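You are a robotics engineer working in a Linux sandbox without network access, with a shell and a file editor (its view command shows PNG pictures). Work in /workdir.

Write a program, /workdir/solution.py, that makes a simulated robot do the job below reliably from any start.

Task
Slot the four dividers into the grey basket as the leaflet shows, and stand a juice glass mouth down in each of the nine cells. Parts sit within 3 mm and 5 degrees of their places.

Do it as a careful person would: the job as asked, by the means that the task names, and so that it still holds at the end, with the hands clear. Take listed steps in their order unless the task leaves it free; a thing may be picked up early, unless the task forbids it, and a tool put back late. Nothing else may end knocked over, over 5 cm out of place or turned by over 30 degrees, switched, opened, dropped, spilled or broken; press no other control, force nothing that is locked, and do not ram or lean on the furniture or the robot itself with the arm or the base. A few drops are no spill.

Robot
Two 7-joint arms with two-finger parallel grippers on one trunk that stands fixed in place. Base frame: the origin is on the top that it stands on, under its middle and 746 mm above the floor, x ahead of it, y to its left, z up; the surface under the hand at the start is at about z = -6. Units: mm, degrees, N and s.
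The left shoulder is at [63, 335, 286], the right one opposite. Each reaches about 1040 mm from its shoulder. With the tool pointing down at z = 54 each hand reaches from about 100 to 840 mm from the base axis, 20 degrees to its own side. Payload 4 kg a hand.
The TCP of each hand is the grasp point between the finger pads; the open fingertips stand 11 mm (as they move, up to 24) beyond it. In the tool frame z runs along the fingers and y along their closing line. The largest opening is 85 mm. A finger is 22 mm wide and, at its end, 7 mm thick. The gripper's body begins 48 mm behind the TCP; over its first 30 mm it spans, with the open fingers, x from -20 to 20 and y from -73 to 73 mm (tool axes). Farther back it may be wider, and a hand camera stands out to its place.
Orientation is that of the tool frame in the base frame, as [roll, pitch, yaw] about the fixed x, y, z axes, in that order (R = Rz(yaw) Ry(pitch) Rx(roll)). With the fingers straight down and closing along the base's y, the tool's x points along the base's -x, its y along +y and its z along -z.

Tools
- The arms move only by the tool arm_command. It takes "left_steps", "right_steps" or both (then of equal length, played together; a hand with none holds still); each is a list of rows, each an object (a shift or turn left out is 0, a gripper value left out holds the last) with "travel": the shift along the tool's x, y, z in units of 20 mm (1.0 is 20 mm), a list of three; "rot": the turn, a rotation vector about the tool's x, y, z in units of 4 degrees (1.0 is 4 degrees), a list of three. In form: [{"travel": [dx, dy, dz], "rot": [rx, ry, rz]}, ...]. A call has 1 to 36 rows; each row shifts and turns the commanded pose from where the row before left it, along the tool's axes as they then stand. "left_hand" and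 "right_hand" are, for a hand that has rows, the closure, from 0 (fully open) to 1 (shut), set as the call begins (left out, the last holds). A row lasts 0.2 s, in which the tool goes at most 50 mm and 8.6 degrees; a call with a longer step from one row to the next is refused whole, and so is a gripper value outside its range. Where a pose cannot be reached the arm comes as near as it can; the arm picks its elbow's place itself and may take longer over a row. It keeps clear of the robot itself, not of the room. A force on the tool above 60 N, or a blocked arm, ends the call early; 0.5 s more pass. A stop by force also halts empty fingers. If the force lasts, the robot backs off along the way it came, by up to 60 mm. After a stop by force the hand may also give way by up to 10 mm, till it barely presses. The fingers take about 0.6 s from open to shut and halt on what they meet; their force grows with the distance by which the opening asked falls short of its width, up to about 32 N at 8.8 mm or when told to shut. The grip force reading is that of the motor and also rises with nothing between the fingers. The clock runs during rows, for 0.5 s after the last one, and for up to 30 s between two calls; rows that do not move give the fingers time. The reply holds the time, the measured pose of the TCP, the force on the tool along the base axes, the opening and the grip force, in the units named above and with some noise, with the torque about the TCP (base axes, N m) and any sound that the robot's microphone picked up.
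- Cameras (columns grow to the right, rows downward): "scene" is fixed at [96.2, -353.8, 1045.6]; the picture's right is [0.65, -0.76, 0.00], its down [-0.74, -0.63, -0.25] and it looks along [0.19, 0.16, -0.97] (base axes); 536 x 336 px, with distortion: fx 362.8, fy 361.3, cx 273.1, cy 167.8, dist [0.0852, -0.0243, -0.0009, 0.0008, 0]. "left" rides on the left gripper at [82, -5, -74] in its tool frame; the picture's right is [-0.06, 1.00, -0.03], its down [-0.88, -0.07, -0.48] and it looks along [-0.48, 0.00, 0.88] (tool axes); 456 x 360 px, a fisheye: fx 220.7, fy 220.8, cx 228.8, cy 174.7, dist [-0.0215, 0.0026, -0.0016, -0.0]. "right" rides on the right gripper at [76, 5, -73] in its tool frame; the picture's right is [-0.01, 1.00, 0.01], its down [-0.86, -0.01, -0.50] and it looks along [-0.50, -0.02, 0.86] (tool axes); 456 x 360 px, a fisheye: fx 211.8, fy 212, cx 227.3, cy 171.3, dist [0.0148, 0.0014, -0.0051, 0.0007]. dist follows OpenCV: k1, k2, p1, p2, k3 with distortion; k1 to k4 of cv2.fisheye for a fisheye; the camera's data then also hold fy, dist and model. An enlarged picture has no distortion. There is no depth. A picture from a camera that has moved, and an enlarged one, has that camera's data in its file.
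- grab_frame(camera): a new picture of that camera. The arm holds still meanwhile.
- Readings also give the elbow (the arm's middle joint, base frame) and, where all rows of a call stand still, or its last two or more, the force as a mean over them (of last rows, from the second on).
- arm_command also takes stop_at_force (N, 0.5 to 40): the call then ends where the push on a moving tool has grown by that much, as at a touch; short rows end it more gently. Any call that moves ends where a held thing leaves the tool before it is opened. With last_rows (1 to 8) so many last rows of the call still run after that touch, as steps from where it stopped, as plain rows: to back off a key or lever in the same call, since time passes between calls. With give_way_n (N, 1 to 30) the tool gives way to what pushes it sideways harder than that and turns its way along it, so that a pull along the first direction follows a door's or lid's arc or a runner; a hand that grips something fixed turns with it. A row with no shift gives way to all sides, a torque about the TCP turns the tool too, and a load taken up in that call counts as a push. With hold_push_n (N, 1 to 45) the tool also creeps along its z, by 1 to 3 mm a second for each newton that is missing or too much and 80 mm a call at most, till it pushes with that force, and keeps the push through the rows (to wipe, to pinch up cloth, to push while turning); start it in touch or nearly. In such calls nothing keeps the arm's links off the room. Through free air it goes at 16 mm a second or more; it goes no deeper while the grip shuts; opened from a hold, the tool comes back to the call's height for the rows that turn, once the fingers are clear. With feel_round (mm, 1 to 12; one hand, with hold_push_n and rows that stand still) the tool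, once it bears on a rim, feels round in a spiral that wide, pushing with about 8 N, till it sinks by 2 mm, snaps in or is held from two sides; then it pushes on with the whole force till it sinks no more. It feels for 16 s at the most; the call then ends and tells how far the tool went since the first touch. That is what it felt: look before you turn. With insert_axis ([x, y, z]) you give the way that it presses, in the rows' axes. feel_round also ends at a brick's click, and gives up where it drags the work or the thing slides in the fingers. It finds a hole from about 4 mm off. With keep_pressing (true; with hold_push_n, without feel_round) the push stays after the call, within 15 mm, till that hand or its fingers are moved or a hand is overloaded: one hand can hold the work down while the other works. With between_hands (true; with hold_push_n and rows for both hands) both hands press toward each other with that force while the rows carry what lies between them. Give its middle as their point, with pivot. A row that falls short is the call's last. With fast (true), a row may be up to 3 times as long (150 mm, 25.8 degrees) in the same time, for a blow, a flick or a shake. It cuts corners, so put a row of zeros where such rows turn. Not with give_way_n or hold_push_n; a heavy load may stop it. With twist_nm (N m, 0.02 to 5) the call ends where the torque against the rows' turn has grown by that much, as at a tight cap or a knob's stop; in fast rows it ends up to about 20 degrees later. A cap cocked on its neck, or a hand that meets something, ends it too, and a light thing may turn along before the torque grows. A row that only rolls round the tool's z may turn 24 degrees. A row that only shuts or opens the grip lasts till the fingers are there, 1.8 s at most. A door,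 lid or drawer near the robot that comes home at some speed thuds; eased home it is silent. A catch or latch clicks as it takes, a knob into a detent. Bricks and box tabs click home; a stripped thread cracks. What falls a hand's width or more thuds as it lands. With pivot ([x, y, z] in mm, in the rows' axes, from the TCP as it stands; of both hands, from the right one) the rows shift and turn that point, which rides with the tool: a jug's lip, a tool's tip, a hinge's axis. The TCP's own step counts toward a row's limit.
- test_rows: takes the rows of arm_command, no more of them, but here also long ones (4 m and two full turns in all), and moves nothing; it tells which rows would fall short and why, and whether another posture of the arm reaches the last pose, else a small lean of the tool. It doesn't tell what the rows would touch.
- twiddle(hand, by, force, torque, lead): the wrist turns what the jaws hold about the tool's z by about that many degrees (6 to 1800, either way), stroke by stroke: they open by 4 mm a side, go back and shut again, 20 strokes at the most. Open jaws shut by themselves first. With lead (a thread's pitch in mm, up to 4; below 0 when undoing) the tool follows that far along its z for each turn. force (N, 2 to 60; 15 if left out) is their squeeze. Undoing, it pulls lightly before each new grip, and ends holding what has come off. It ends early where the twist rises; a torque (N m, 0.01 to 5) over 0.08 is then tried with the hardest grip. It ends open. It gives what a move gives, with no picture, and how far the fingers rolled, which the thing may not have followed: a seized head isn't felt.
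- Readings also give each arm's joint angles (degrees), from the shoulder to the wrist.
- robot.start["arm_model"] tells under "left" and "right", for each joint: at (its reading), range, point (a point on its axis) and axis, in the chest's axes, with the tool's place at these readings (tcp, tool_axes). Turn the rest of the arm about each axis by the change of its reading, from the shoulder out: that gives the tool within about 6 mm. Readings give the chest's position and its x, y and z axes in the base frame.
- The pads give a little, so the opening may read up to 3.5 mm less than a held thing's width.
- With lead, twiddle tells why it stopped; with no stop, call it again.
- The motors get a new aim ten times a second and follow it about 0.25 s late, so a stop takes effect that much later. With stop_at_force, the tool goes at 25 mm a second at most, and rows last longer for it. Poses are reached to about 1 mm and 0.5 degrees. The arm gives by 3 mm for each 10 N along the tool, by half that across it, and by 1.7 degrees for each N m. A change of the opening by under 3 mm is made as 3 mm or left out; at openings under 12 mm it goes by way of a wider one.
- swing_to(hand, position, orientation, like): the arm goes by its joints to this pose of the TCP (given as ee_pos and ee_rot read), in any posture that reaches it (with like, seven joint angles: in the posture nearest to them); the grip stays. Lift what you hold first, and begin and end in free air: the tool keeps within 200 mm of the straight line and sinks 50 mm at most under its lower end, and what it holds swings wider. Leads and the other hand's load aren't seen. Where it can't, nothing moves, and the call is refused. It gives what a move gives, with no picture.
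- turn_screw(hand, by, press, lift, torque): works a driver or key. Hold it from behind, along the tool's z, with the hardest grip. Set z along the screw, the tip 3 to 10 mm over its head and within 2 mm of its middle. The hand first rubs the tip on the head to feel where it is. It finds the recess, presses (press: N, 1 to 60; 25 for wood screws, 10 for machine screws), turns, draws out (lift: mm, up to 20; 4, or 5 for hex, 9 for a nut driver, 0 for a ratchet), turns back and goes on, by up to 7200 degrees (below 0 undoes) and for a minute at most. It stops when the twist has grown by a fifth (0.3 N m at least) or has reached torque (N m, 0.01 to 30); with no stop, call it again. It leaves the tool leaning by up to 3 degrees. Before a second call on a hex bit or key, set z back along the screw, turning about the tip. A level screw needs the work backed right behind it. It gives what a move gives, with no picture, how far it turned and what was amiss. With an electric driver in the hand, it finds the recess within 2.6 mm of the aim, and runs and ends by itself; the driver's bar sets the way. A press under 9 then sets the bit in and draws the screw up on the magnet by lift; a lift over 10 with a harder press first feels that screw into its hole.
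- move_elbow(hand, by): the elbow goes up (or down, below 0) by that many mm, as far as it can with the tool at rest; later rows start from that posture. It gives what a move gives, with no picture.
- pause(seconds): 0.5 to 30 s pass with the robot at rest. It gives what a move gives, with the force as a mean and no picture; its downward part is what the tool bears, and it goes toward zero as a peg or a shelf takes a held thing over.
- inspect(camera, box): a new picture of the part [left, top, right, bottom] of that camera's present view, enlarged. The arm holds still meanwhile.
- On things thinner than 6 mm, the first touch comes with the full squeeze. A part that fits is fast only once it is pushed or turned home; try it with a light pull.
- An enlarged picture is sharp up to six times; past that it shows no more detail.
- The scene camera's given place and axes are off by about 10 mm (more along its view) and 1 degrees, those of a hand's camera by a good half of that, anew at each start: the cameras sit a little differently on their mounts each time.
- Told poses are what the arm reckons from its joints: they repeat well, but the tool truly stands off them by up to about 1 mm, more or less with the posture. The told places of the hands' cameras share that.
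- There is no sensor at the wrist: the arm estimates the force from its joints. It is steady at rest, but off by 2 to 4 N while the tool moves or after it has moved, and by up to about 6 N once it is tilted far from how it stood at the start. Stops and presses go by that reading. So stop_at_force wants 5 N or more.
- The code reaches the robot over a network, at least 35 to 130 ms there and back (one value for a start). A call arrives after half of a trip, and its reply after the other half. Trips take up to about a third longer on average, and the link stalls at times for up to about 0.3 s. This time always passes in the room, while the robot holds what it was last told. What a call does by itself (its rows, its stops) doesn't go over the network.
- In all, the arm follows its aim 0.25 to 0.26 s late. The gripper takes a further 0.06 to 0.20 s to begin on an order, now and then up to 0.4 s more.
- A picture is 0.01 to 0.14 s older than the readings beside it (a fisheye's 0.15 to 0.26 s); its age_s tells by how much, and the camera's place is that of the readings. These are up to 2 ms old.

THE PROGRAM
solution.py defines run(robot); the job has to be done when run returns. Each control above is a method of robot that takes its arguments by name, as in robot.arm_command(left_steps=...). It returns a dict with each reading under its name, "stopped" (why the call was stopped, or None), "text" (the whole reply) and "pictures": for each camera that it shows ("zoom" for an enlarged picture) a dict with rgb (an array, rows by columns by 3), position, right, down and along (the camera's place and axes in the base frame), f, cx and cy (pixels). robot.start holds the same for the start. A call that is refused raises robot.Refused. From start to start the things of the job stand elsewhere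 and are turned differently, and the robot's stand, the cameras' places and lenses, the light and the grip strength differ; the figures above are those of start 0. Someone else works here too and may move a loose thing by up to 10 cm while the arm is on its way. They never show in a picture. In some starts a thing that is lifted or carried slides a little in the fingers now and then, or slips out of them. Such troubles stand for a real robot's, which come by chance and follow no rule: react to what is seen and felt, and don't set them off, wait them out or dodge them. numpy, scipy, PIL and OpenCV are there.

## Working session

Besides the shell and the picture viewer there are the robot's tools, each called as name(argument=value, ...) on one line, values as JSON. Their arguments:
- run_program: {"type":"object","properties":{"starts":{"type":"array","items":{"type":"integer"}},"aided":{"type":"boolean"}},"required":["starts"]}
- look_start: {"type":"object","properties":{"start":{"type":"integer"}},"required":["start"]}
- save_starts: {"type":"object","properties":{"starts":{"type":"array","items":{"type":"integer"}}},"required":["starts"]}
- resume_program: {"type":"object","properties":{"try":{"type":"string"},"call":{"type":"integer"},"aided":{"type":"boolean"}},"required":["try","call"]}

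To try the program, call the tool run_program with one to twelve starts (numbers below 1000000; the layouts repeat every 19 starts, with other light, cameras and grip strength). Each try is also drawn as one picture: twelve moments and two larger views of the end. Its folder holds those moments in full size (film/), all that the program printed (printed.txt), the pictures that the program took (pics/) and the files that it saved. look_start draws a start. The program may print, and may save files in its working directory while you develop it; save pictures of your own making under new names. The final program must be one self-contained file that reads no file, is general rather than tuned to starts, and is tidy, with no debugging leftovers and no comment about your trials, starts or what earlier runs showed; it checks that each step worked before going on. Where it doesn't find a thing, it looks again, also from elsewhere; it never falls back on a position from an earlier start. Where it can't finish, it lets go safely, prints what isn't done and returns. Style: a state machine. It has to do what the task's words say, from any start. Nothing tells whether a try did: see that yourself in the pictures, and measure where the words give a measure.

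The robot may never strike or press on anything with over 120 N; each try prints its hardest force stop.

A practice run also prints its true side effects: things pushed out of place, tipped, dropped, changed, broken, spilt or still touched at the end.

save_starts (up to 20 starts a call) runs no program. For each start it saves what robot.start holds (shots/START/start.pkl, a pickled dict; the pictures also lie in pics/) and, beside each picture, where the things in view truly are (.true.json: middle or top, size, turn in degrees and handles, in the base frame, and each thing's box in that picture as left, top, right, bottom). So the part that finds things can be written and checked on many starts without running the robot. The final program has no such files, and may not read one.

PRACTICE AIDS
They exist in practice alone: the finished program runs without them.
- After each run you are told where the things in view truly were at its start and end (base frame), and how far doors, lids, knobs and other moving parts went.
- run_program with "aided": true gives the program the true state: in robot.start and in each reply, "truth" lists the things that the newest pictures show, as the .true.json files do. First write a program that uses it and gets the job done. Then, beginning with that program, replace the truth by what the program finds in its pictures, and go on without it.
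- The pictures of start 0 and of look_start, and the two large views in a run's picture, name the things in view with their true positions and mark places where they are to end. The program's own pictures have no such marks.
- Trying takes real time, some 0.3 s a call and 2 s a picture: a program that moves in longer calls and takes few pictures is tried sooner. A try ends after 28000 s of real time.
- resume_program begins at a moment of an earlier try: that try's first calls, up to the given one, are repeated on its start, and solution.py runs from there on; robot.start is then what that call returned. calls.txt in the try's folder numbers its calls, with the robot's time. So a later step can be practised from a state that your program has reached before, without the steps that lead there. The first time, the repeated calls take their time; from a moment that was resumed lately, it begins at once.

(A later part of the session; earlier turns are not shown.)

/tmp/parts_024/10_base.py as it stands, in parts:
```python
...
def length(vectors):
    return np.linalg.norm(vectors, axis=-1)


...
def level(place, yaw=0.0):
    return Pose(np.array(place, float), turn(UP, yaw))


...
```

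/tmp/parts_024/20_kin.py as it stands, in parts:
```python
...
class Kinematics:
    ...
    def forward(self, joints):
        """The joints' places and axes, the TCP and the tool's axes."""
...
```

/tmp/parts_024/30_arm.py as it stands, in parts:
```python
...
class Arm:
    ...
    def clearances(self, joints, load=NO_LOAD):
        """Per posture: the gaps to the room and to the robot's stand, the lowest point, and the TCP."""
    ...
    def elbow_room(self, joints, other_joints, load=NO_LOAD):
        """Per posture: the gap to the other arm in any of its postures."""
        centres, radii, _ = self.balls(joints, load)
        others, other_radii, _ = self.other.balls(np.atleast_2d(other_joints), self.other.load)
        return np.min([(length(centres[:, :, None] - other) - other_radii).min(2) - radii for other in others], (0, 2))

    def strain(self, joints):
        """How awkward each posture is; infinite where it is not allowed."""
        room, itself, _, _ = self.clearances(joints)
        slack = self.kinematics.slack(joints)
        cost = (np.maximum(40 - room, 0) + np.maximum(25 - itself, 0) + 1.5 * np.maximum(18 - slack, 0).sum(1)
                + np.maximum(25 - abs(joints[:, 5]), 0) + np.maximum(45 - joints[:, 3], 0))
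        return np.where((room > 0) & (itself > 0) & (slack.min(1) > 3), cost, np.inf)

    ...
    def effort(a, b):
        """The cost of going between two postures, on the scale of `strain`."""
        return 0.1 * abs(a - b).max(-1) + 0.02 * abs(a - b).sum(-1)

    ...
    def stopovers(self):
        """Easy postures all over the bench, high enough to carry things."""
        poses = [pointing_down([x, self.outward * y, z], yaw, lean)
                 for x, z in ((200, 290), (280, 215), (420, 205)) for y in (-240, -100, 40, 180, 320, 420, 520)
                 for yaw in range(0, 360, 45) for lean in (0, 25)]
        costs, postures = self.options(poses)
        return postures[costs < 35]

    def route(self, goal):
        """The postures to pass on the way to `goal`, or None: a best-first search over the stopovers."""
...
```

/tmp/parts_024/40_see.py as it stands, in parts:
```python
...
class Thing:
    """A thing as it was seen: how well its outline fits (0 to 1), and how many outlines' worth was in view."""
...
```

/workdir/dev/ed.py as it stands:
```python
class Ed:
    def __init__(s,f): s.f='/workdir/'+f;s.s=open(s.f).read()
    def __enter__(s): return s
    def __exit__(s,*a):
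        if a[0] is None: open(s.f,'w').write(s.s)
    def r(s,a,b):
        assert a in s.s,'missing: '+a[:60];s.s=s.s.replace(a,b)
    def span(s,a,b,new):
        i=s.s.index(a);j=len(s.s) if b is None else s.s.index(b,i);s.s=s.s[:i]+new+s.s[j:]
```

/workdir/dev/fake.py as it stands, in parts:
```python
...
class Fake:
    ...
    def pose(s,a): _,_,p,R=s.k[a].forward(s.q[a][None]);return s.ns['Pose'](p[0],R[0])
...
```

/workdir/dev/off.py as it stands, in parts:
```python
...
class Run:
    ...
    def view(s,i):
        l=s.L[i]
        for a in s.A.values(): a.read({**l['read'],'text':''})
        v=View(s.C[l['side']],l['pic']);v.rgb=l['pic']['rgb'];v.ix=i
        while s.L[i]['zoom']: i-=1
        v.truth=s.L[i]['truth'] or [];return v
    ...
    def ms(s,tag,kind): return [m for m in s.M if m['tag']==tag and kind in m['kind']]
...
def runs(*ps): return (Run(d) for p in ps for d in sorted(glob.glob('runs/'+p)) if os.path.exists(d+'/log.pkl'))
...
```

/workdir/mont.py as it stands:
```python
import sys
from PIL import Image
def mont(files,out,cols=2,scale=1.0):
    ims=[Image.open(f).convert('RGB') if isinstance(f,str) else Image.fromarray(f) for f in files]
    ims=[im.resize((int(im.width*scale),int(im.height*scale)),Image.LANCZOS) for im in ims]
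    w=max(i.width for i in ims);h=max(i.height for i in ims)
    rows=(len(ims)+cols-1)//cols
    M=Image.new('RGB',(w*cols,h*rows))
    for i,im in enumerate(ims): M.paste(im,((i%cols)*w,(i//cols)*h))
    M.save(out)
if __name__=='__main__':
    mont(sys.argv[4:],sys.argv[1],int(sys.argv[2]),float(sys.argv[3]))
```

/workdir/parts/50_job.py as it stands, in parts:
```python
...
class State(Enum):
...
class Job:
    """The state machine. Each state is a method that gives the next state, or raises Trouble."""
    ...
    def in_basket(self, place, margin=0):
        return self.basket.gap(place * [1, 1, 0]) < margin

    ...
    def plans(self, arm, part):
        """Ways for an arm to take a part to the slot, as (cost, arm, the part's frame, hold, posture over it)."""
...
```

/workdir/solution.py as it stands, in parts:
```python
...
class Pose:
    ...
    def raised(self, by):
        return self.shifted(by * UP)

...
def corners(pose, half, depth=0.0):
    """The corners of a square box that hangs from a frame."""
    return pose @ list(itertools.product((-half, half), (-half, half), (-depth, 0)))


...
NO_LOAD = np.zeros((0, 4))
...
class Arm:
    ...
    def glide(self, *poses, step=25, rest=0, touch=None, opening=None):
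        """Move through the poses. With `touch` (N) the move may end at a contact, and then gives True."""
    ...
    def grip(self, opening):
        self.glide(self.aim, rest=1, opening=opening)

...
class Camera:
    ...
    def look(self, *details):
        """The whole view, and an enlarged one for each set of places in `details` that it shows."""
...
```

```bash
cd /workdir && grep -A12 "TROUBLE approach" runs/024_start60/trace.txt | cut -c1-190; grep "swing right" runs/024_start60/trace.txt | awk '$1<295' | tail -2 | cut -c1-190; cat dev/fake.py | head -30; cat > dev/n1.py <<'E'
from off import *
r=next(runs('024_start60'));J=r.J;i=[i for i,l in enumerate(r.L) if l['n']<=295][-1];r.view(i)
m=[m for m in r.M if max(m['views'])<=i][-1]
J.basket=Thing(r.K['basket'],m['basket']);J.room.middle=J.basket.pose.p;J.slots=r.slots
for s in J.slots[:4]: s.filled=True
J.slot=J.slots[4];k=J.slot.kind;L,R=J.arms;R.parked=True
for a in J.arms: a.aim=a.pose
G=[Thing(k,level(m['got'].p)) for m in r.ms('confirm','juice')];part=G[0];J.loose=[g for g in G if length(g.pose.p-part.pose.p)>50]
P=sorted([*J.plans(L,part),*J.plans(R,part)],key=lambda p:p[0])
for p in P[:10]: print(round(p[0]),p[1].side,round(p[2].yaw),p[4].round())
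goal=P[0][4];a=L
postures=a.stopovers();places,_,tcp,_=a.kinematics.forward(postures);aside=a.outward*np.array([tcp[:,1],places[:,5,1]])
costs=a.strain(postures)+a.effort(postures,a.joints)+.15*tcp[:,0]+.4*np.maximum(330-aside,0).sum(0)+2*np.maximum(100-a.elbow_room(postures,[R.joints,goal]),0)
print('start clear',[np.round(x) for x in a.clearances(a.joints[None])],a.elbow_room(a.joints[None],R.joints))
for g in postures[np.argsort(costs)[:24:3]]: x=a.route(g);print(g.round(),None if x is None else len(x))
E
python3 dev/n1.py
```

```text
   # TROUBLE approach no arm finds a way to the juice glass high 143.7
   # STATE recover far right glass cpu 184 mem 297
   # STATE choose far right glass cpu 184 mem 297
   # STATE approach far right glass cpu 184 mem 297
296 swing left t 603.0 [199.9 180.  290.1] [-180.    -0.2   -0.2] F [0.9 0.7 1. ] w 85.1 dq 2.0 [ 45 -13  -1 121   0  72 -46] [ -3 401 696]
297 swing left t 605.7 [199.9 319.8 290.1] [-179.9   -0.1   44.8] F [1.6 2.3 0.1] w 85.1 dq 1.0 [  3 -23  -1 127   0  76 -48] [-105  344  673]
298 swing right t 610.6 [ 199.6 -179.3  289.8] [179.9  -0.1   0.2] F [1.  1.6 1. ] w 85.1 dq 2.0 [ 45 -13  -1 121   0  72 -46] [  -2 -400  696]
299 swing right t 613.3 [420.1 -39.7 204.9] [180.  -24.8   0.1] F [1.3 1.8 0.1] w 85.1 dq 2.0 [ 80  20  38 113  10  34 -54] [  91 -186  680]
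300 swing right t 616.6 [ 419.8 -420.   205.1] [-179.8  -24.9  -90.2] F [-0.3  1.7  0.9] w 85.1 dq 1.0 [ 62  47  94 115 -30  58 -48] [219 -61 568]
301 swing right t 618.5 [ 490.8 -451.7  204.5] [ 179.8  -24.  -112.5] F [-1.8  1.   1.6] w 85.1 dq 2.0 [ 42  60  92  93 -39  79 -63] [341 -92 490]
302 test_rows right every row is in reach
   # PLAN right [ 489.8 -453.7   71.9] -112 lean 24 [-2.5  0.   0.7]
   # STATE confirm far right glass cpu 189 mem 297
137 swing right t 344.4 [ 279.7 -419.7  214.6] [-179.7  -24.9   44.8] F [0.  1.4 0.5] w 85.1 dq 1.0 [ 47 -34  72 135  12  48  62] [ -93 -507  636]
138 swing right t 351.2 [ 200.8 -420.1  290.2] [179.9   0.1 -44.8] F [-0.2  1.4  0.9] w 85.1 dq 0.0 [ 42 -33  39 125  20  82 -56] [-103 -487  641]
"""offline kinematic stand-in: python3 dev/fake.py solution.py starts..."""
import sys,pickle,json,time,os
import numpy as np
from scipy.spatial.transform import Rotation
class Refused(Exception): pass
class Fake:
    Refused=Refused
    def __init__(s,n,ns):
        s.start=pickle.load(open(f'/workdir/shots/{n}/start.pkl','rb'));th={}
        for c in ['scene','right','left']:
            for t in json.load(open(f'/workdir/shots/{n}/pics/000_{c}.true.json'))['things']: th[(t['name'],tuple(t['centre']))]=t
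        s.T=list(th.values());s.start['truth']=json.loads(json.dumps(s.T));s.ns=ns
        s.k={a:ns['Kinematics'](s.start,a) for a in('left','right')};s.q={a:np.array(s.start[a+'_joint angles']) for a in s.k};s.w={a:85 for a in s.k};s.t=0;s.held={}
        s.aim={a:s.pose(a) for a in s.k}
    def pose(s,a): _,_,p,R=s.k[a].forward(s.q[a][None]);return s.ns['Pose'](p[0],R[0])
    def reply(s,stopped=None):
        r=dict(time=round(s.t,1),stopped=stopped,text=stopped or '',pictures={})
        for a in s.k:
            P=s.pose(a);r.update({a+'_ee_pos':P.p,a+'_ee_rot':Rotation.from_matrix(P.R).as_euler('xyz',degrees=True),a+'_joint angles':s.q[a],a+'_ft_force':[0,0,0],a+'_ft_torque':[0,0,0],a+'_grip_width':s.w[a],a+'_elbow':s.k[a].forward(s.q[a][None])[0][0,3]})
            if a in s.held:
                t,rel=s.held[a];X=P@rel;t['centre']=list(X.p);t['yaw']=X.yaw;t['foot_top_z']=[X.p[2]-t['size'][2]/2,X.p[2]+t['size'][2]/2]
        return r
    def swing_to(s,hand,position,orientation,like):
        s.t+=1+np.abs(s.q[hand]-like).max()/20;s.q[hand]=np.array(like);s.aim[hand]=s.ns['Pose'](np.array(position),Rotation.from_euler('xyz',orientation,degrees=True).as_matrix());return s.reply()
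    def play(s,a,rows):
        P,q=s.aim[a],s.q[a]
        for r in rows:
            P=P.nudged(np.r_[np.array(r.get('travel',[0,0,0]))*20,np.array(r.get('rot',[0,0,0]))*4]);qq,ok=s.k[a].solve(q[None],P.p[None],P.R[None]);q=qq[0]
            if not ok[0] or s.k[a].slack(q).min()<0: return P,q,False
        return P,q,True
54 right -112 [ 42.  62.  94.  93. -41.  81. -61.]
58 right -112 [-141.  -62.  -87.   90.  -41.   81.  -61.]
58 right -158 [  27.   64.   89.   76.  -41.  102. -104.]
59 right -135 [ 35.  63.  91.  84. -39.  92. -84.]
63 right -158 [-156.  -64.  -92.   73.  -41.  102. -104.]
63 right -135 [-149.  -63.  -90.   81.  -40.   92.  -83.]
64 right -67 [ 48.  69. 112. 112. -63.  77.   3.]
65 right -22 [-144.  -67.  -65.  119.  -80.   89.   66.]
65 right -135 [ 33.  60.  95.  90. -49.  91. -75.]
65 right -158 [ 29.  61.  94.  87. -49.  97. -97.]
start clear [array([132.]), array([37.]), array([165.]), array([[275., -74., 190.]])] [250.1]
[  4. -23.   0. 127.   0.  77. -49.] 1
[  4. -23.   0. 127.   0.  77.  41.] 1
[-23. -24. -14. 126.  -6.  77. -79.] 1
[ -23.  -24.  -14.  126.   -6.   77. -124.] 1
[-47. -28. -25. 126. -12.  80. -64.] 1
[ -47.  -28.  -25.  126.  -12.   80. -109.] 1
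[134.  29. 161. 127.  -9.  80. -60.] 1
[  4. -23.   0. 127.   0.  77. 131.] 1
```

```bash
cd /workdir && grep "LOOSE" runs/024_start60/trace.txt | head -2 | cut -c1-420; for r in runs/024* runs/019* runs/018*; do grep "LOOSE" $r/trace.txt | head -3 | awk '{printf "%s,",$3}'; echo -n " "; done
```

```text
   # LOOSE 9 j [ 425 -428   71] f0.67; j [ 396 -353   71] f0.59; j [ 298 -477   70] f0.60; j [ 480 -372   71] f0.68; j [ 388 -268   71] f0.64; j [ 294 -352   72] f0.60; j [ 453 -283   72] f0.73; j [ 490 -454   72] f0.41; j [ 628 -296   72] f0.22;
   # LOOSE 13 l [277 223  42] f0.90; l [358 206  42] f0.64; c [475 217  42] f0.59; c [409 218  42] f0.53; j [ 425 -428   71] f0.67; j [ 396 -353   71] f0.59; j [ 298 -477   70] f0.60; j [ 480 -372   71] f0.68; j [ 388 -268   71] f0.64; j [ 294 -352   72] f0.60; j [ 453 -283   72] f0.73; j [ 490 -454   72] f0.41; j [ 628 -296   72] f0.22;
4,9, 9,13,3, 4,9, 9,13,5, 9,13, 9,13, 9,13, 9,13, 9,13, 9,13,5, 9,13, 9,10,9, 9,12,11, 9,13,13, 9,13,4, 9,13,6, 9,13, 9,13, 3,11,11, 3,11,11, 9,13,8, 4,9, 3,9,10, 9,13, 8,11,11, 4,9, 9,13, 4,9, 8,12,1, 9,13,8, 9,13, 9,13, 
```

```bash
cd /workdir && python3 - <<'E'
import sys;sys.path.append('dev')
from ed import Ed
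with Ed('parts/50_job.py') as e:
    e.r('(self.in_basket(thing.pose.p), thing.pose.p[0])','(self.in_basket(thing.pose.p), thing.fit > 0.3, thing.pose.p[0])')
    e.r('np.mean(self.glass_spots, 0)','np.median(self.glass_spots, 0)')
E
awk 'length>120{print FILENAME": "FNR}' parts/*.py
cat > dev/drop.py <<'E'

EXTRA=None
def _k(s):
    a=s.arm;g=a.aim;a.glide(g.raised(25),step=8);a.glide(g.raised(80));a.grip(12);a.load=NO_LOAD;a.glide(g.raised(150),opening=85);s.part=None
    s.cameras[a].look(corners(g,130))
    print([(t['name'][0],t['tilt'],int(t['foot_top_z'][1])) for t in SPY.truth if t['name'].endswith('divider')])
    s.slot.filled=True
    return State.RETIRE if s.slot is s.slots[3] else State.CHOOSE
Job.carry=_k
E
./mk.sh && cat dev/drop.py >> solution.py; python3 - <<'E'
import sys;sys.path.append('dev')
from off import *
r=next(runs('019_start46'))
for l in r.L[44:52]:
    if l['truth']: print(l['n'],[(t['centre'],t['yaw'],t['tilt']) for t in l['truth'] if t['name']=='long divider'])
E
```

```text
1584 solution.py
127 [([230.0, 305.0, 25.0], 73.0, 0), ([294.0, 281.0, 25.0], 77.0, 0)]
130 [([230.0, 305.0, 25.0], 73.0, 0), ([294.0, 281.0, 25.0], 77.0, 0)]
140 [([230.0, 305.0, 25.0], 73.0, 0), ([294.0, 279.0, 25.0], 77.0, 0)]
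141 [([230.0, 305.0, 25.0], 73.0, 0), ([294.0, 279.0, 25.0], 77.0, 0)]
142 [([230.0, 305.0, 25.0], 73.0, 0), ([294.0, 279.0, 25.0], 77.0, 0)]
143 [([230.0, 305.0, 25.0], 73.0, 0), ([294.0, 279.0, 25.0], 77.0, 0)]
144 [([230.0, 305.0, 25.0], 73.0, 0), ([294.0, 279.0, 25.0], 77.0, 0)]
147 [([230.0, 305.0, 25.0], 73.0, 0), ([294.0, 279.0, 25.0], 77.0, 0)]
```

run_program(starts=[58,61,64,67], aided=true)

```text
start 58: the program ran to its end; ended at 406 s after 201 calls; force stops 0; side effects: gr divider2 was dropped, not set down; picture: runs/025_start58/film.png
truly, at the start (base frame, mm): glass basket middle [374.0, 24.0, 24.0], turned -84.0 degrees; long divider middle [228.0, 317.0, 25.0], turned 81.0 degrees; long divider middle [316.0, 317.0, 25.0], turned 103.0 degrees; cross divider middle [369.0, 326.0, 25.0], turned 99.0 degrees; cross divider middle [438.0, 338.0, 25.0], turned 99.0 degrees; juice glass middle [472.0, -190.0, 41.0], turned -81.0 degrees; juice glass middle [507.0, -265.0, 41.0], turned 40.0 degrees; juice glass middle [505.0, -346.0, 41.0], turned -7.0 degrees; juice glass middle [397.0, -176.0, 41.0], turned 68.0 degrees; juice glass middle [395.0, -240.0, 41.0], turned -119.0 degrees; juice glass middle [383.0, -351.0, 41.0], turned 6.0 degrees; juice glass middle [327.0, -170.0, 41.0], turned 97.0 degrees; juice glass middle [325.0, -261.0, 41.0], turned -120.0 degrees; juice glass middle [313.0, -346.0, 41.0], turned 163.0 degrees; draining tray middle [399.0, -257.0, 3.0], turned -94.0 degrees; glass basket leaflet middle [629.0, 100.0, 125.0], turned -83.0 degrees
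truly, at the end (base frame, mm): glass basket middle [374.0, 24.0, 24.0], turned -84.0 degrees; long divider middle [229.0, 315.0, 25.0], turned 83.0 degrees; long divider middle [316.0, 317.0, 25.0], turned 102.0 degrees; cross divider middle [369.0, 325.0, 25.0], turned 99.0 degrees; cross divider middle [438.0, 337.0, 25.0], turned 100.0 degrees; juice glass middle [472.0, -190.0, 41.0], turned -81.0 degrees; juice glass middle [507.0, -265.0, 41.0], turned 40.0 degrees; juice glass middle [505.0, -346.0, 41.0], turned -7.0 degrees; juice glass middle [397.0, -176.0, 41.0], turned 68.0 degrees; juice glass middle [395.0, -240.0, 41.0], turned -119.0 degrees; juice glass middle [383.0, -351.0, 41.0], turned 6.0 degrees; juice glass middle [327.0, -170.0, 41.0], turned 97.0 degrees; juice glass middle [325.0, -261.0, 41.0], turned -120.0 degrees; juice glass middle [313.0, -346.0, 41.0], turned 163.0 degrees; divider tray middle [334.0, 321.0, 7.0], turned -81.0 degrees; draining tray middle [399.0, -257.0, 3.0], turned -94.0 degrees
[('l', 0, 49), ('l', 0, 49), ('c', 0, 49), ('c', 0, 49)]
[('l', 1, 49), ('l', 0, 49), ('c', 0, 49), ('c', 0, 49)]
[('l', 0, 49), ('l', 0, 49), ('c', 0, 49), ('c', 0, 49)]
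[('l', 0, 49), ('l', 0, 49), ('c', 0, 49), ('c', 0, 49)]
Not done: far right glass, far centre glass, far left glass, middle right glass, middle centre glass, middle left glass, near right glass, near centre glass, near left glass

start 61: the program ran to its end; ended at 428 s after 208 calls; force stops 0; side effects: none; picture: runs/025_start61/film.png
truly, at the start (base frame, mm): glass basket middle [315.0, -12.0, 20.0], turned -93.0 degrees; long divider middle [479.0, 280.0, 21.0], turned -88.0 degrees; long divider middle [395.0, 275.0, 21.0], turned -85.0 degrees; cross divider middle [337.0, 274.0, 21.0], turned -88.0 degrees; cross divider middle [265.0, 271.0, 21.0], turned -88.0 degrees; juice glass middle [472.0, -218.0, 38.0], turned -63.0 degrees; juice glass middle [516.0, -271.0, 38.0], turned 106.0 degrees; juice glass middle [513.0, -348.0, 38.0], turned 20.0 degrees; juice glass middle [365.0, -229.0, 38.0], turned 169.0 degrees; juice glass middle [383.0, -315.0, 38.0], turned -11.0 degrees; juice glass middle [398.0, -404.0, 38.0], turned -63.0 degrees; juice glass middle [292.0, -245.0, 38.0], turned -170.0 degrees; juice glass middle [276.0, -322.0, 38.0], turned 165.0 degrees; juice glass middle [333.0, -397.0, 38.0], turned 176.0 degrees; draining tray middle [393.0, -300.0, -1.0], turned -81.0 degrees; divider tray middle [372.0, 276.0, 3.0], turned -88.0 degrees
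truly, at the end (base frame, mm): glass basket middle [315.0, -12.0, 20.0], turned -93.0 degrees; long divider middle [479.0, 279.0, 21.0], turned -88.0 degrees; long divider middle [443.0, 271.0, -1.0], turned -88.0 degrees; cross divider middle [336.0, 267.0, 21.0], turned -88.0 degrees; cross divider middle [267.0, 268.0, 22.0], turned -88.0 degrees; juice glass middle [472.0, -218.0, 38.0], turned -63.0 degrees; juice glass middle [516.0, -271.0, 38.0], turned 106.0 degrees; juice glass middle [513.0, -348.0, 38.0], turned 20.0 degrees; juice glass middle [365.0, -229.0, 38.0], turned 169.0 degrees; juice glass middle [383.0, -315.0, 38.0], turned -11.0 degrees; juice glass middle [398.0, -404.0, 38.0], turned -63.0 degrees; juice glass middle [292.0, -245.0, 38.0], turned -170.0 degrees; juice glass middle [276.0, -322.0, 38.0], turned 165.0 degrees; juice glass middle [333.0, -397.0, 38.0], turned 176.0 degrees; divider tray middle [372.0, 276.0, 3.0], turned -88.0 degrees; draining tray middle [393.0, -300.0, -1.0], turned -81.0 degrees
[('l', 0, 46), ('l', 0, 46), ('c', 0, 46), ('c', 0, 46)]
[('l', 0, 46), ('l', 90, 0), ('c', 0, 46), ('c', 0, 46)]
[('l', 0, 46), ('l', 90, 0), ('c', 0, 46), ('c', 0, 46)]
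[('l', 0, 46), ('l', 90, 0), ('c', 0, 46), ('c', 4, 46)]
Not done: far right glass, far centre glass, far left glass, middle right glass, middle centre glass, middle left glass, near right glass, near centre glass, near left glass

start 64: the program ran to its end; ended at 407 s after 207 calls; force stops 0; side effects: gr divider3 was dropped, not set down; picture: runs/025_start64/film.png
truly, at the start (base frame, mm): glass basket middle [312.0, -30.0, 22.0], turned -61.0 degrees; long divider middle [216.0, 223.0, 23.0], turned 104.0 degrees; long divider middle [285.0, 240.0, 23.0], turned 104.0 degrees; cross divider middle [368.0, 262.0, 23.0], turned 126.0 degrees; cross divider middle [422.0, 274.0, 23.0], turned 104.0 degrees; juice glass middle [428.0, -220.0, 39.0], turned -5.0 degrees; juice glass middle [443.0, -300.0, 39.0], turned 73.0 degrees; juice glass middle [443.0, -383.0, 39.0], turned 34.0 degrees; juice glass middle [314.0, -257.0, 39.0], turned -23.0 degrees; juice glass middle [314.0, -340.0, 39.0], turned 7.0 degrees; juice glass middle [337.0, -418.0, 39.0], turned 133.0 degrees; juice glass middle [237.0, -265.0, 39.0], turned -179.0 degrees; juice glass middle [223.0, -327.0, 39.0], turned 81.0 degrees; juice glass middle [227.0, -417.0, 39.0], turned 39.0 degrees; glass basket leaflet middle [624.0, -1.0, 128.0], turned -86.0 degrees; divider tray middle [319.0, 249.0, 5.0], turned -76.0 degrees
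truly, at the end (base frame, mm): glass basket middle [312.0, -30.0, 22.0], turned -61.0 degrees; long divider middle [215.0, 224.0, 23.0], turned 104.0 degrees; long divider middle [284.0, 242.0, 23.0], turned 104.0 degrees; cross divider middle [367.0, 261.0, 23.0], turned 126.0 degrees; cross divider middle [421.0, 273.0, 23.0], turned 104.0 degrees; juice glass middle [428.0, -220.0, 39.0], turned -5.0 degrees; juice glass middle [443.0, -300.0, 39.0], turned 73.0 degrees; juice glass middle [443.0, -383.0, 39.0], turned 34.0 degrees; juice glass middle [314.0, -257.0, 39.0], turned -23.0 degrees; juice glass middle [314.0, -340.0, 39.0], turned 7.0 degrees; juice glass middle [337.0, -418.0, 39.0], turned 133.0 degrees; juice glass middle [237.0, -265.0, 39.0], turned -179.0 degrees; juice glass middle [223.0, -327.0, 39.0], turned 81.0 degrees; juice glass middle [227.0, -417.0, 39.0], turned 39.0 degrees; divider tray middle [319.0, 249.0, 5.0], turned -76.0 degrees; draining tray middle [334.0, -321.0, 1.0], turned -84.0 degrees
[('l', 0, 47), ('l', 0, 47), ('c', 0, 47), ('c', 0, 47)]
[('l', 0, 47), ('l', 0, 47), ('c', 0, 47), ('c', 0, 47)]
[('l', 0, 47), ('l', 0, 47), ('c', 0, 47), ('c', 0, 47)]
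[('l', 0, 47), ('l', 0, 47), ('c', 0, 47), ('c', 0, 47)]
Not done: far right glass, far centre glass, far left glass, middle right glass, middle centre glass, middle left glass, near right glass, near centre glass, near left glass

start 67: the program ran to its end; ended at 415 s after 187 calls; force stops 0; side effects: gr divider2 was dropped, not set down; picture: runs/025_start67/film.png
truly, at the start (base frame, mm): glass basket middle [249.0, -20.0, 26.0], turned -84.0 degrees; long divider middle [187.0, 286.0, 27.0], turned 94.0 degrees; long divider middle [407.0, 294.0, 27.0], turned 92.0 degrees; cross divider middle [338.0, 291.0, 27.0], turned 92.0 degrees; cross divider middle [278.0, 287.0, 27.0], turned -66.0 degrees; juice glass middle [388.0, -195.0, 42.0], turned -144.0 degrees; juice glass middle [383.0, -277.0, 42.0], turned 13.0 degrees; juice glass middle [414.0, -349.0, 42.0], turned 180.0 degrees; juice glass middle [292.0, -197.0, 42.0], turned -35.0 degrees; juice glass middle [319.0, -284.0, 42.0], turned 168.0 degrees; juice glass middle [334.0, -361.0, 42.0], turned 103.0 degrees; juice glass middle [199.0, -214.0, 42.0], turned 84.0 degrees; juice glass middle [237.0, -283.0, 42.0], turned -26.0 degrees; juice glass middle [251.0, -357.0, 42.0], turned -54.0 degrees; glass basket leaflet middle [601.0, 36.0, 128.0], turned -86.0 degrees; draining tray middle [306.0, -277.0, 5.0], turned -80.0 degrees
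truly, at the end (base frame, mm): glass basket middle [249.0, -20.0, 26.0], turned -84.0 degrees; long divider middle [181.0, 282.0, 15.0], turned 92.0 degrees; long divider middle [406.0, 294.0, 27.0], turned 92.0 degrees; cross divider middle [338.0, 292.0, 27.0], turned 92.0 degrees; cross divider middle [277.0, 286.0, 27.0], turned -66.0 degrees; juice glass middle [388.0, -195.0, 42.0], turned -144.0 degrees; juice glass middle [383.0, -277.0, 42.0], turned 13.0 degrees; juice glass middle [414.0, -349.0, 42.0], turned 180.0 degrees; juice glass middle [292.0, -197.0, 42.0], turned -35.0 degrees; juice glass middle [319.0, -284.0, 42.0], turned 168.0 degrees; juice glass middle [334.0, -361.0, 42.0], turned 103.0 degrees; juice glass middle [199.0, -214.0, 42.0], turned 84.0 degrees; juice glass middle [237.0, -283.0, 42.0], turned -26.0 degrees; juice glass middle [251.0, -357.0, 42.0], turned -54.0 degrees; divider tray middle [303.0, 290.0, 9.0], turned -88.0 degrees; draining tray middle [306.0, -277.0, 5.0], turned -80.0 degrees
[('l', 0, 50), ('l', 0, 50), ('c', 0, 50), ('c', 0, 50)]
[('l', 63, 27), ('l', 0, 50), ('c', 0, 50), ('c', 0, 50)]
[('l', 63, 27), ('l', 0, 50), ('c', 0, 50), ('c', 0, 50)]
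[('l', 63, 27), ('l', 0, 50), ('c', 0, 50), ('c', 0, 50)]
Not done: far right glass, far centre glass, far left glass, middle right glass, middle centre glass, middle left glass, near right glass, near centre glass, near left glass
```

```bash
cd /workdir && cat mk.sh && ls parts dev runs | head -100 && wc -l parts/*
```

```text
#!/bin/sh
cd /workdir; cat parts/[1-5]*.py > solution.py; [ "$1" = final ] || cat dev/dbg2.py >> solution.py; python3 -m py_compile solution.py; wc -l solution.py
dev:
aided2.py
b1.py
b2.py
b3.py
b4.py
b5.py
b6.py
b7.py
c1.py
c2.py
c3.py
chk.py
dbg.py
dbg2.py
drop.py
e1.py
e2.py
e3.py
e4.py
ed.py
f1.py
f2.py
fake.py
fg.py
fg2.py
fg3.py
fg4.py
fg5.py
fg6.py
fg7.py
g1.py
g2.py
h1.py
i1.py
i2.py
k1.py
l1.py
mkres.py
mv.py
n1.py
off.py
old
p1.py
pick.py
rp.py
show.py
sl.py
slides.py
sm.py
t1.py
tip.py
tp.py
vlib.py
w1.py
xlib.py
z1.py

parts:
10_base.py
20_kin.py
30_arm.py
40_see.py
45_find.py
50_job.py

runs:
012_start21
012_start22
012_start24
012_start27
012_start28
012_start36
013_start25
013_start26
013_start29
014_start25
014_start26
014_start29
015_start29
015_start30
015_start31
015_start32
015_start33
015_start34
015_start35
015_start37
016_start0
017_start0
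018_start37
018_start38
018_start39
018_start40
018_start41
018_start42
018_start43
018_start44
019_start45
019_start46
019_start47
   99 parts/10_base.py
   75 parts/20_kin.py
  324 parts/30_arm.py
  408 parts/40_see.py
  147 parts/45_find.py
  456 parts/50_job.py
 1509 total
```

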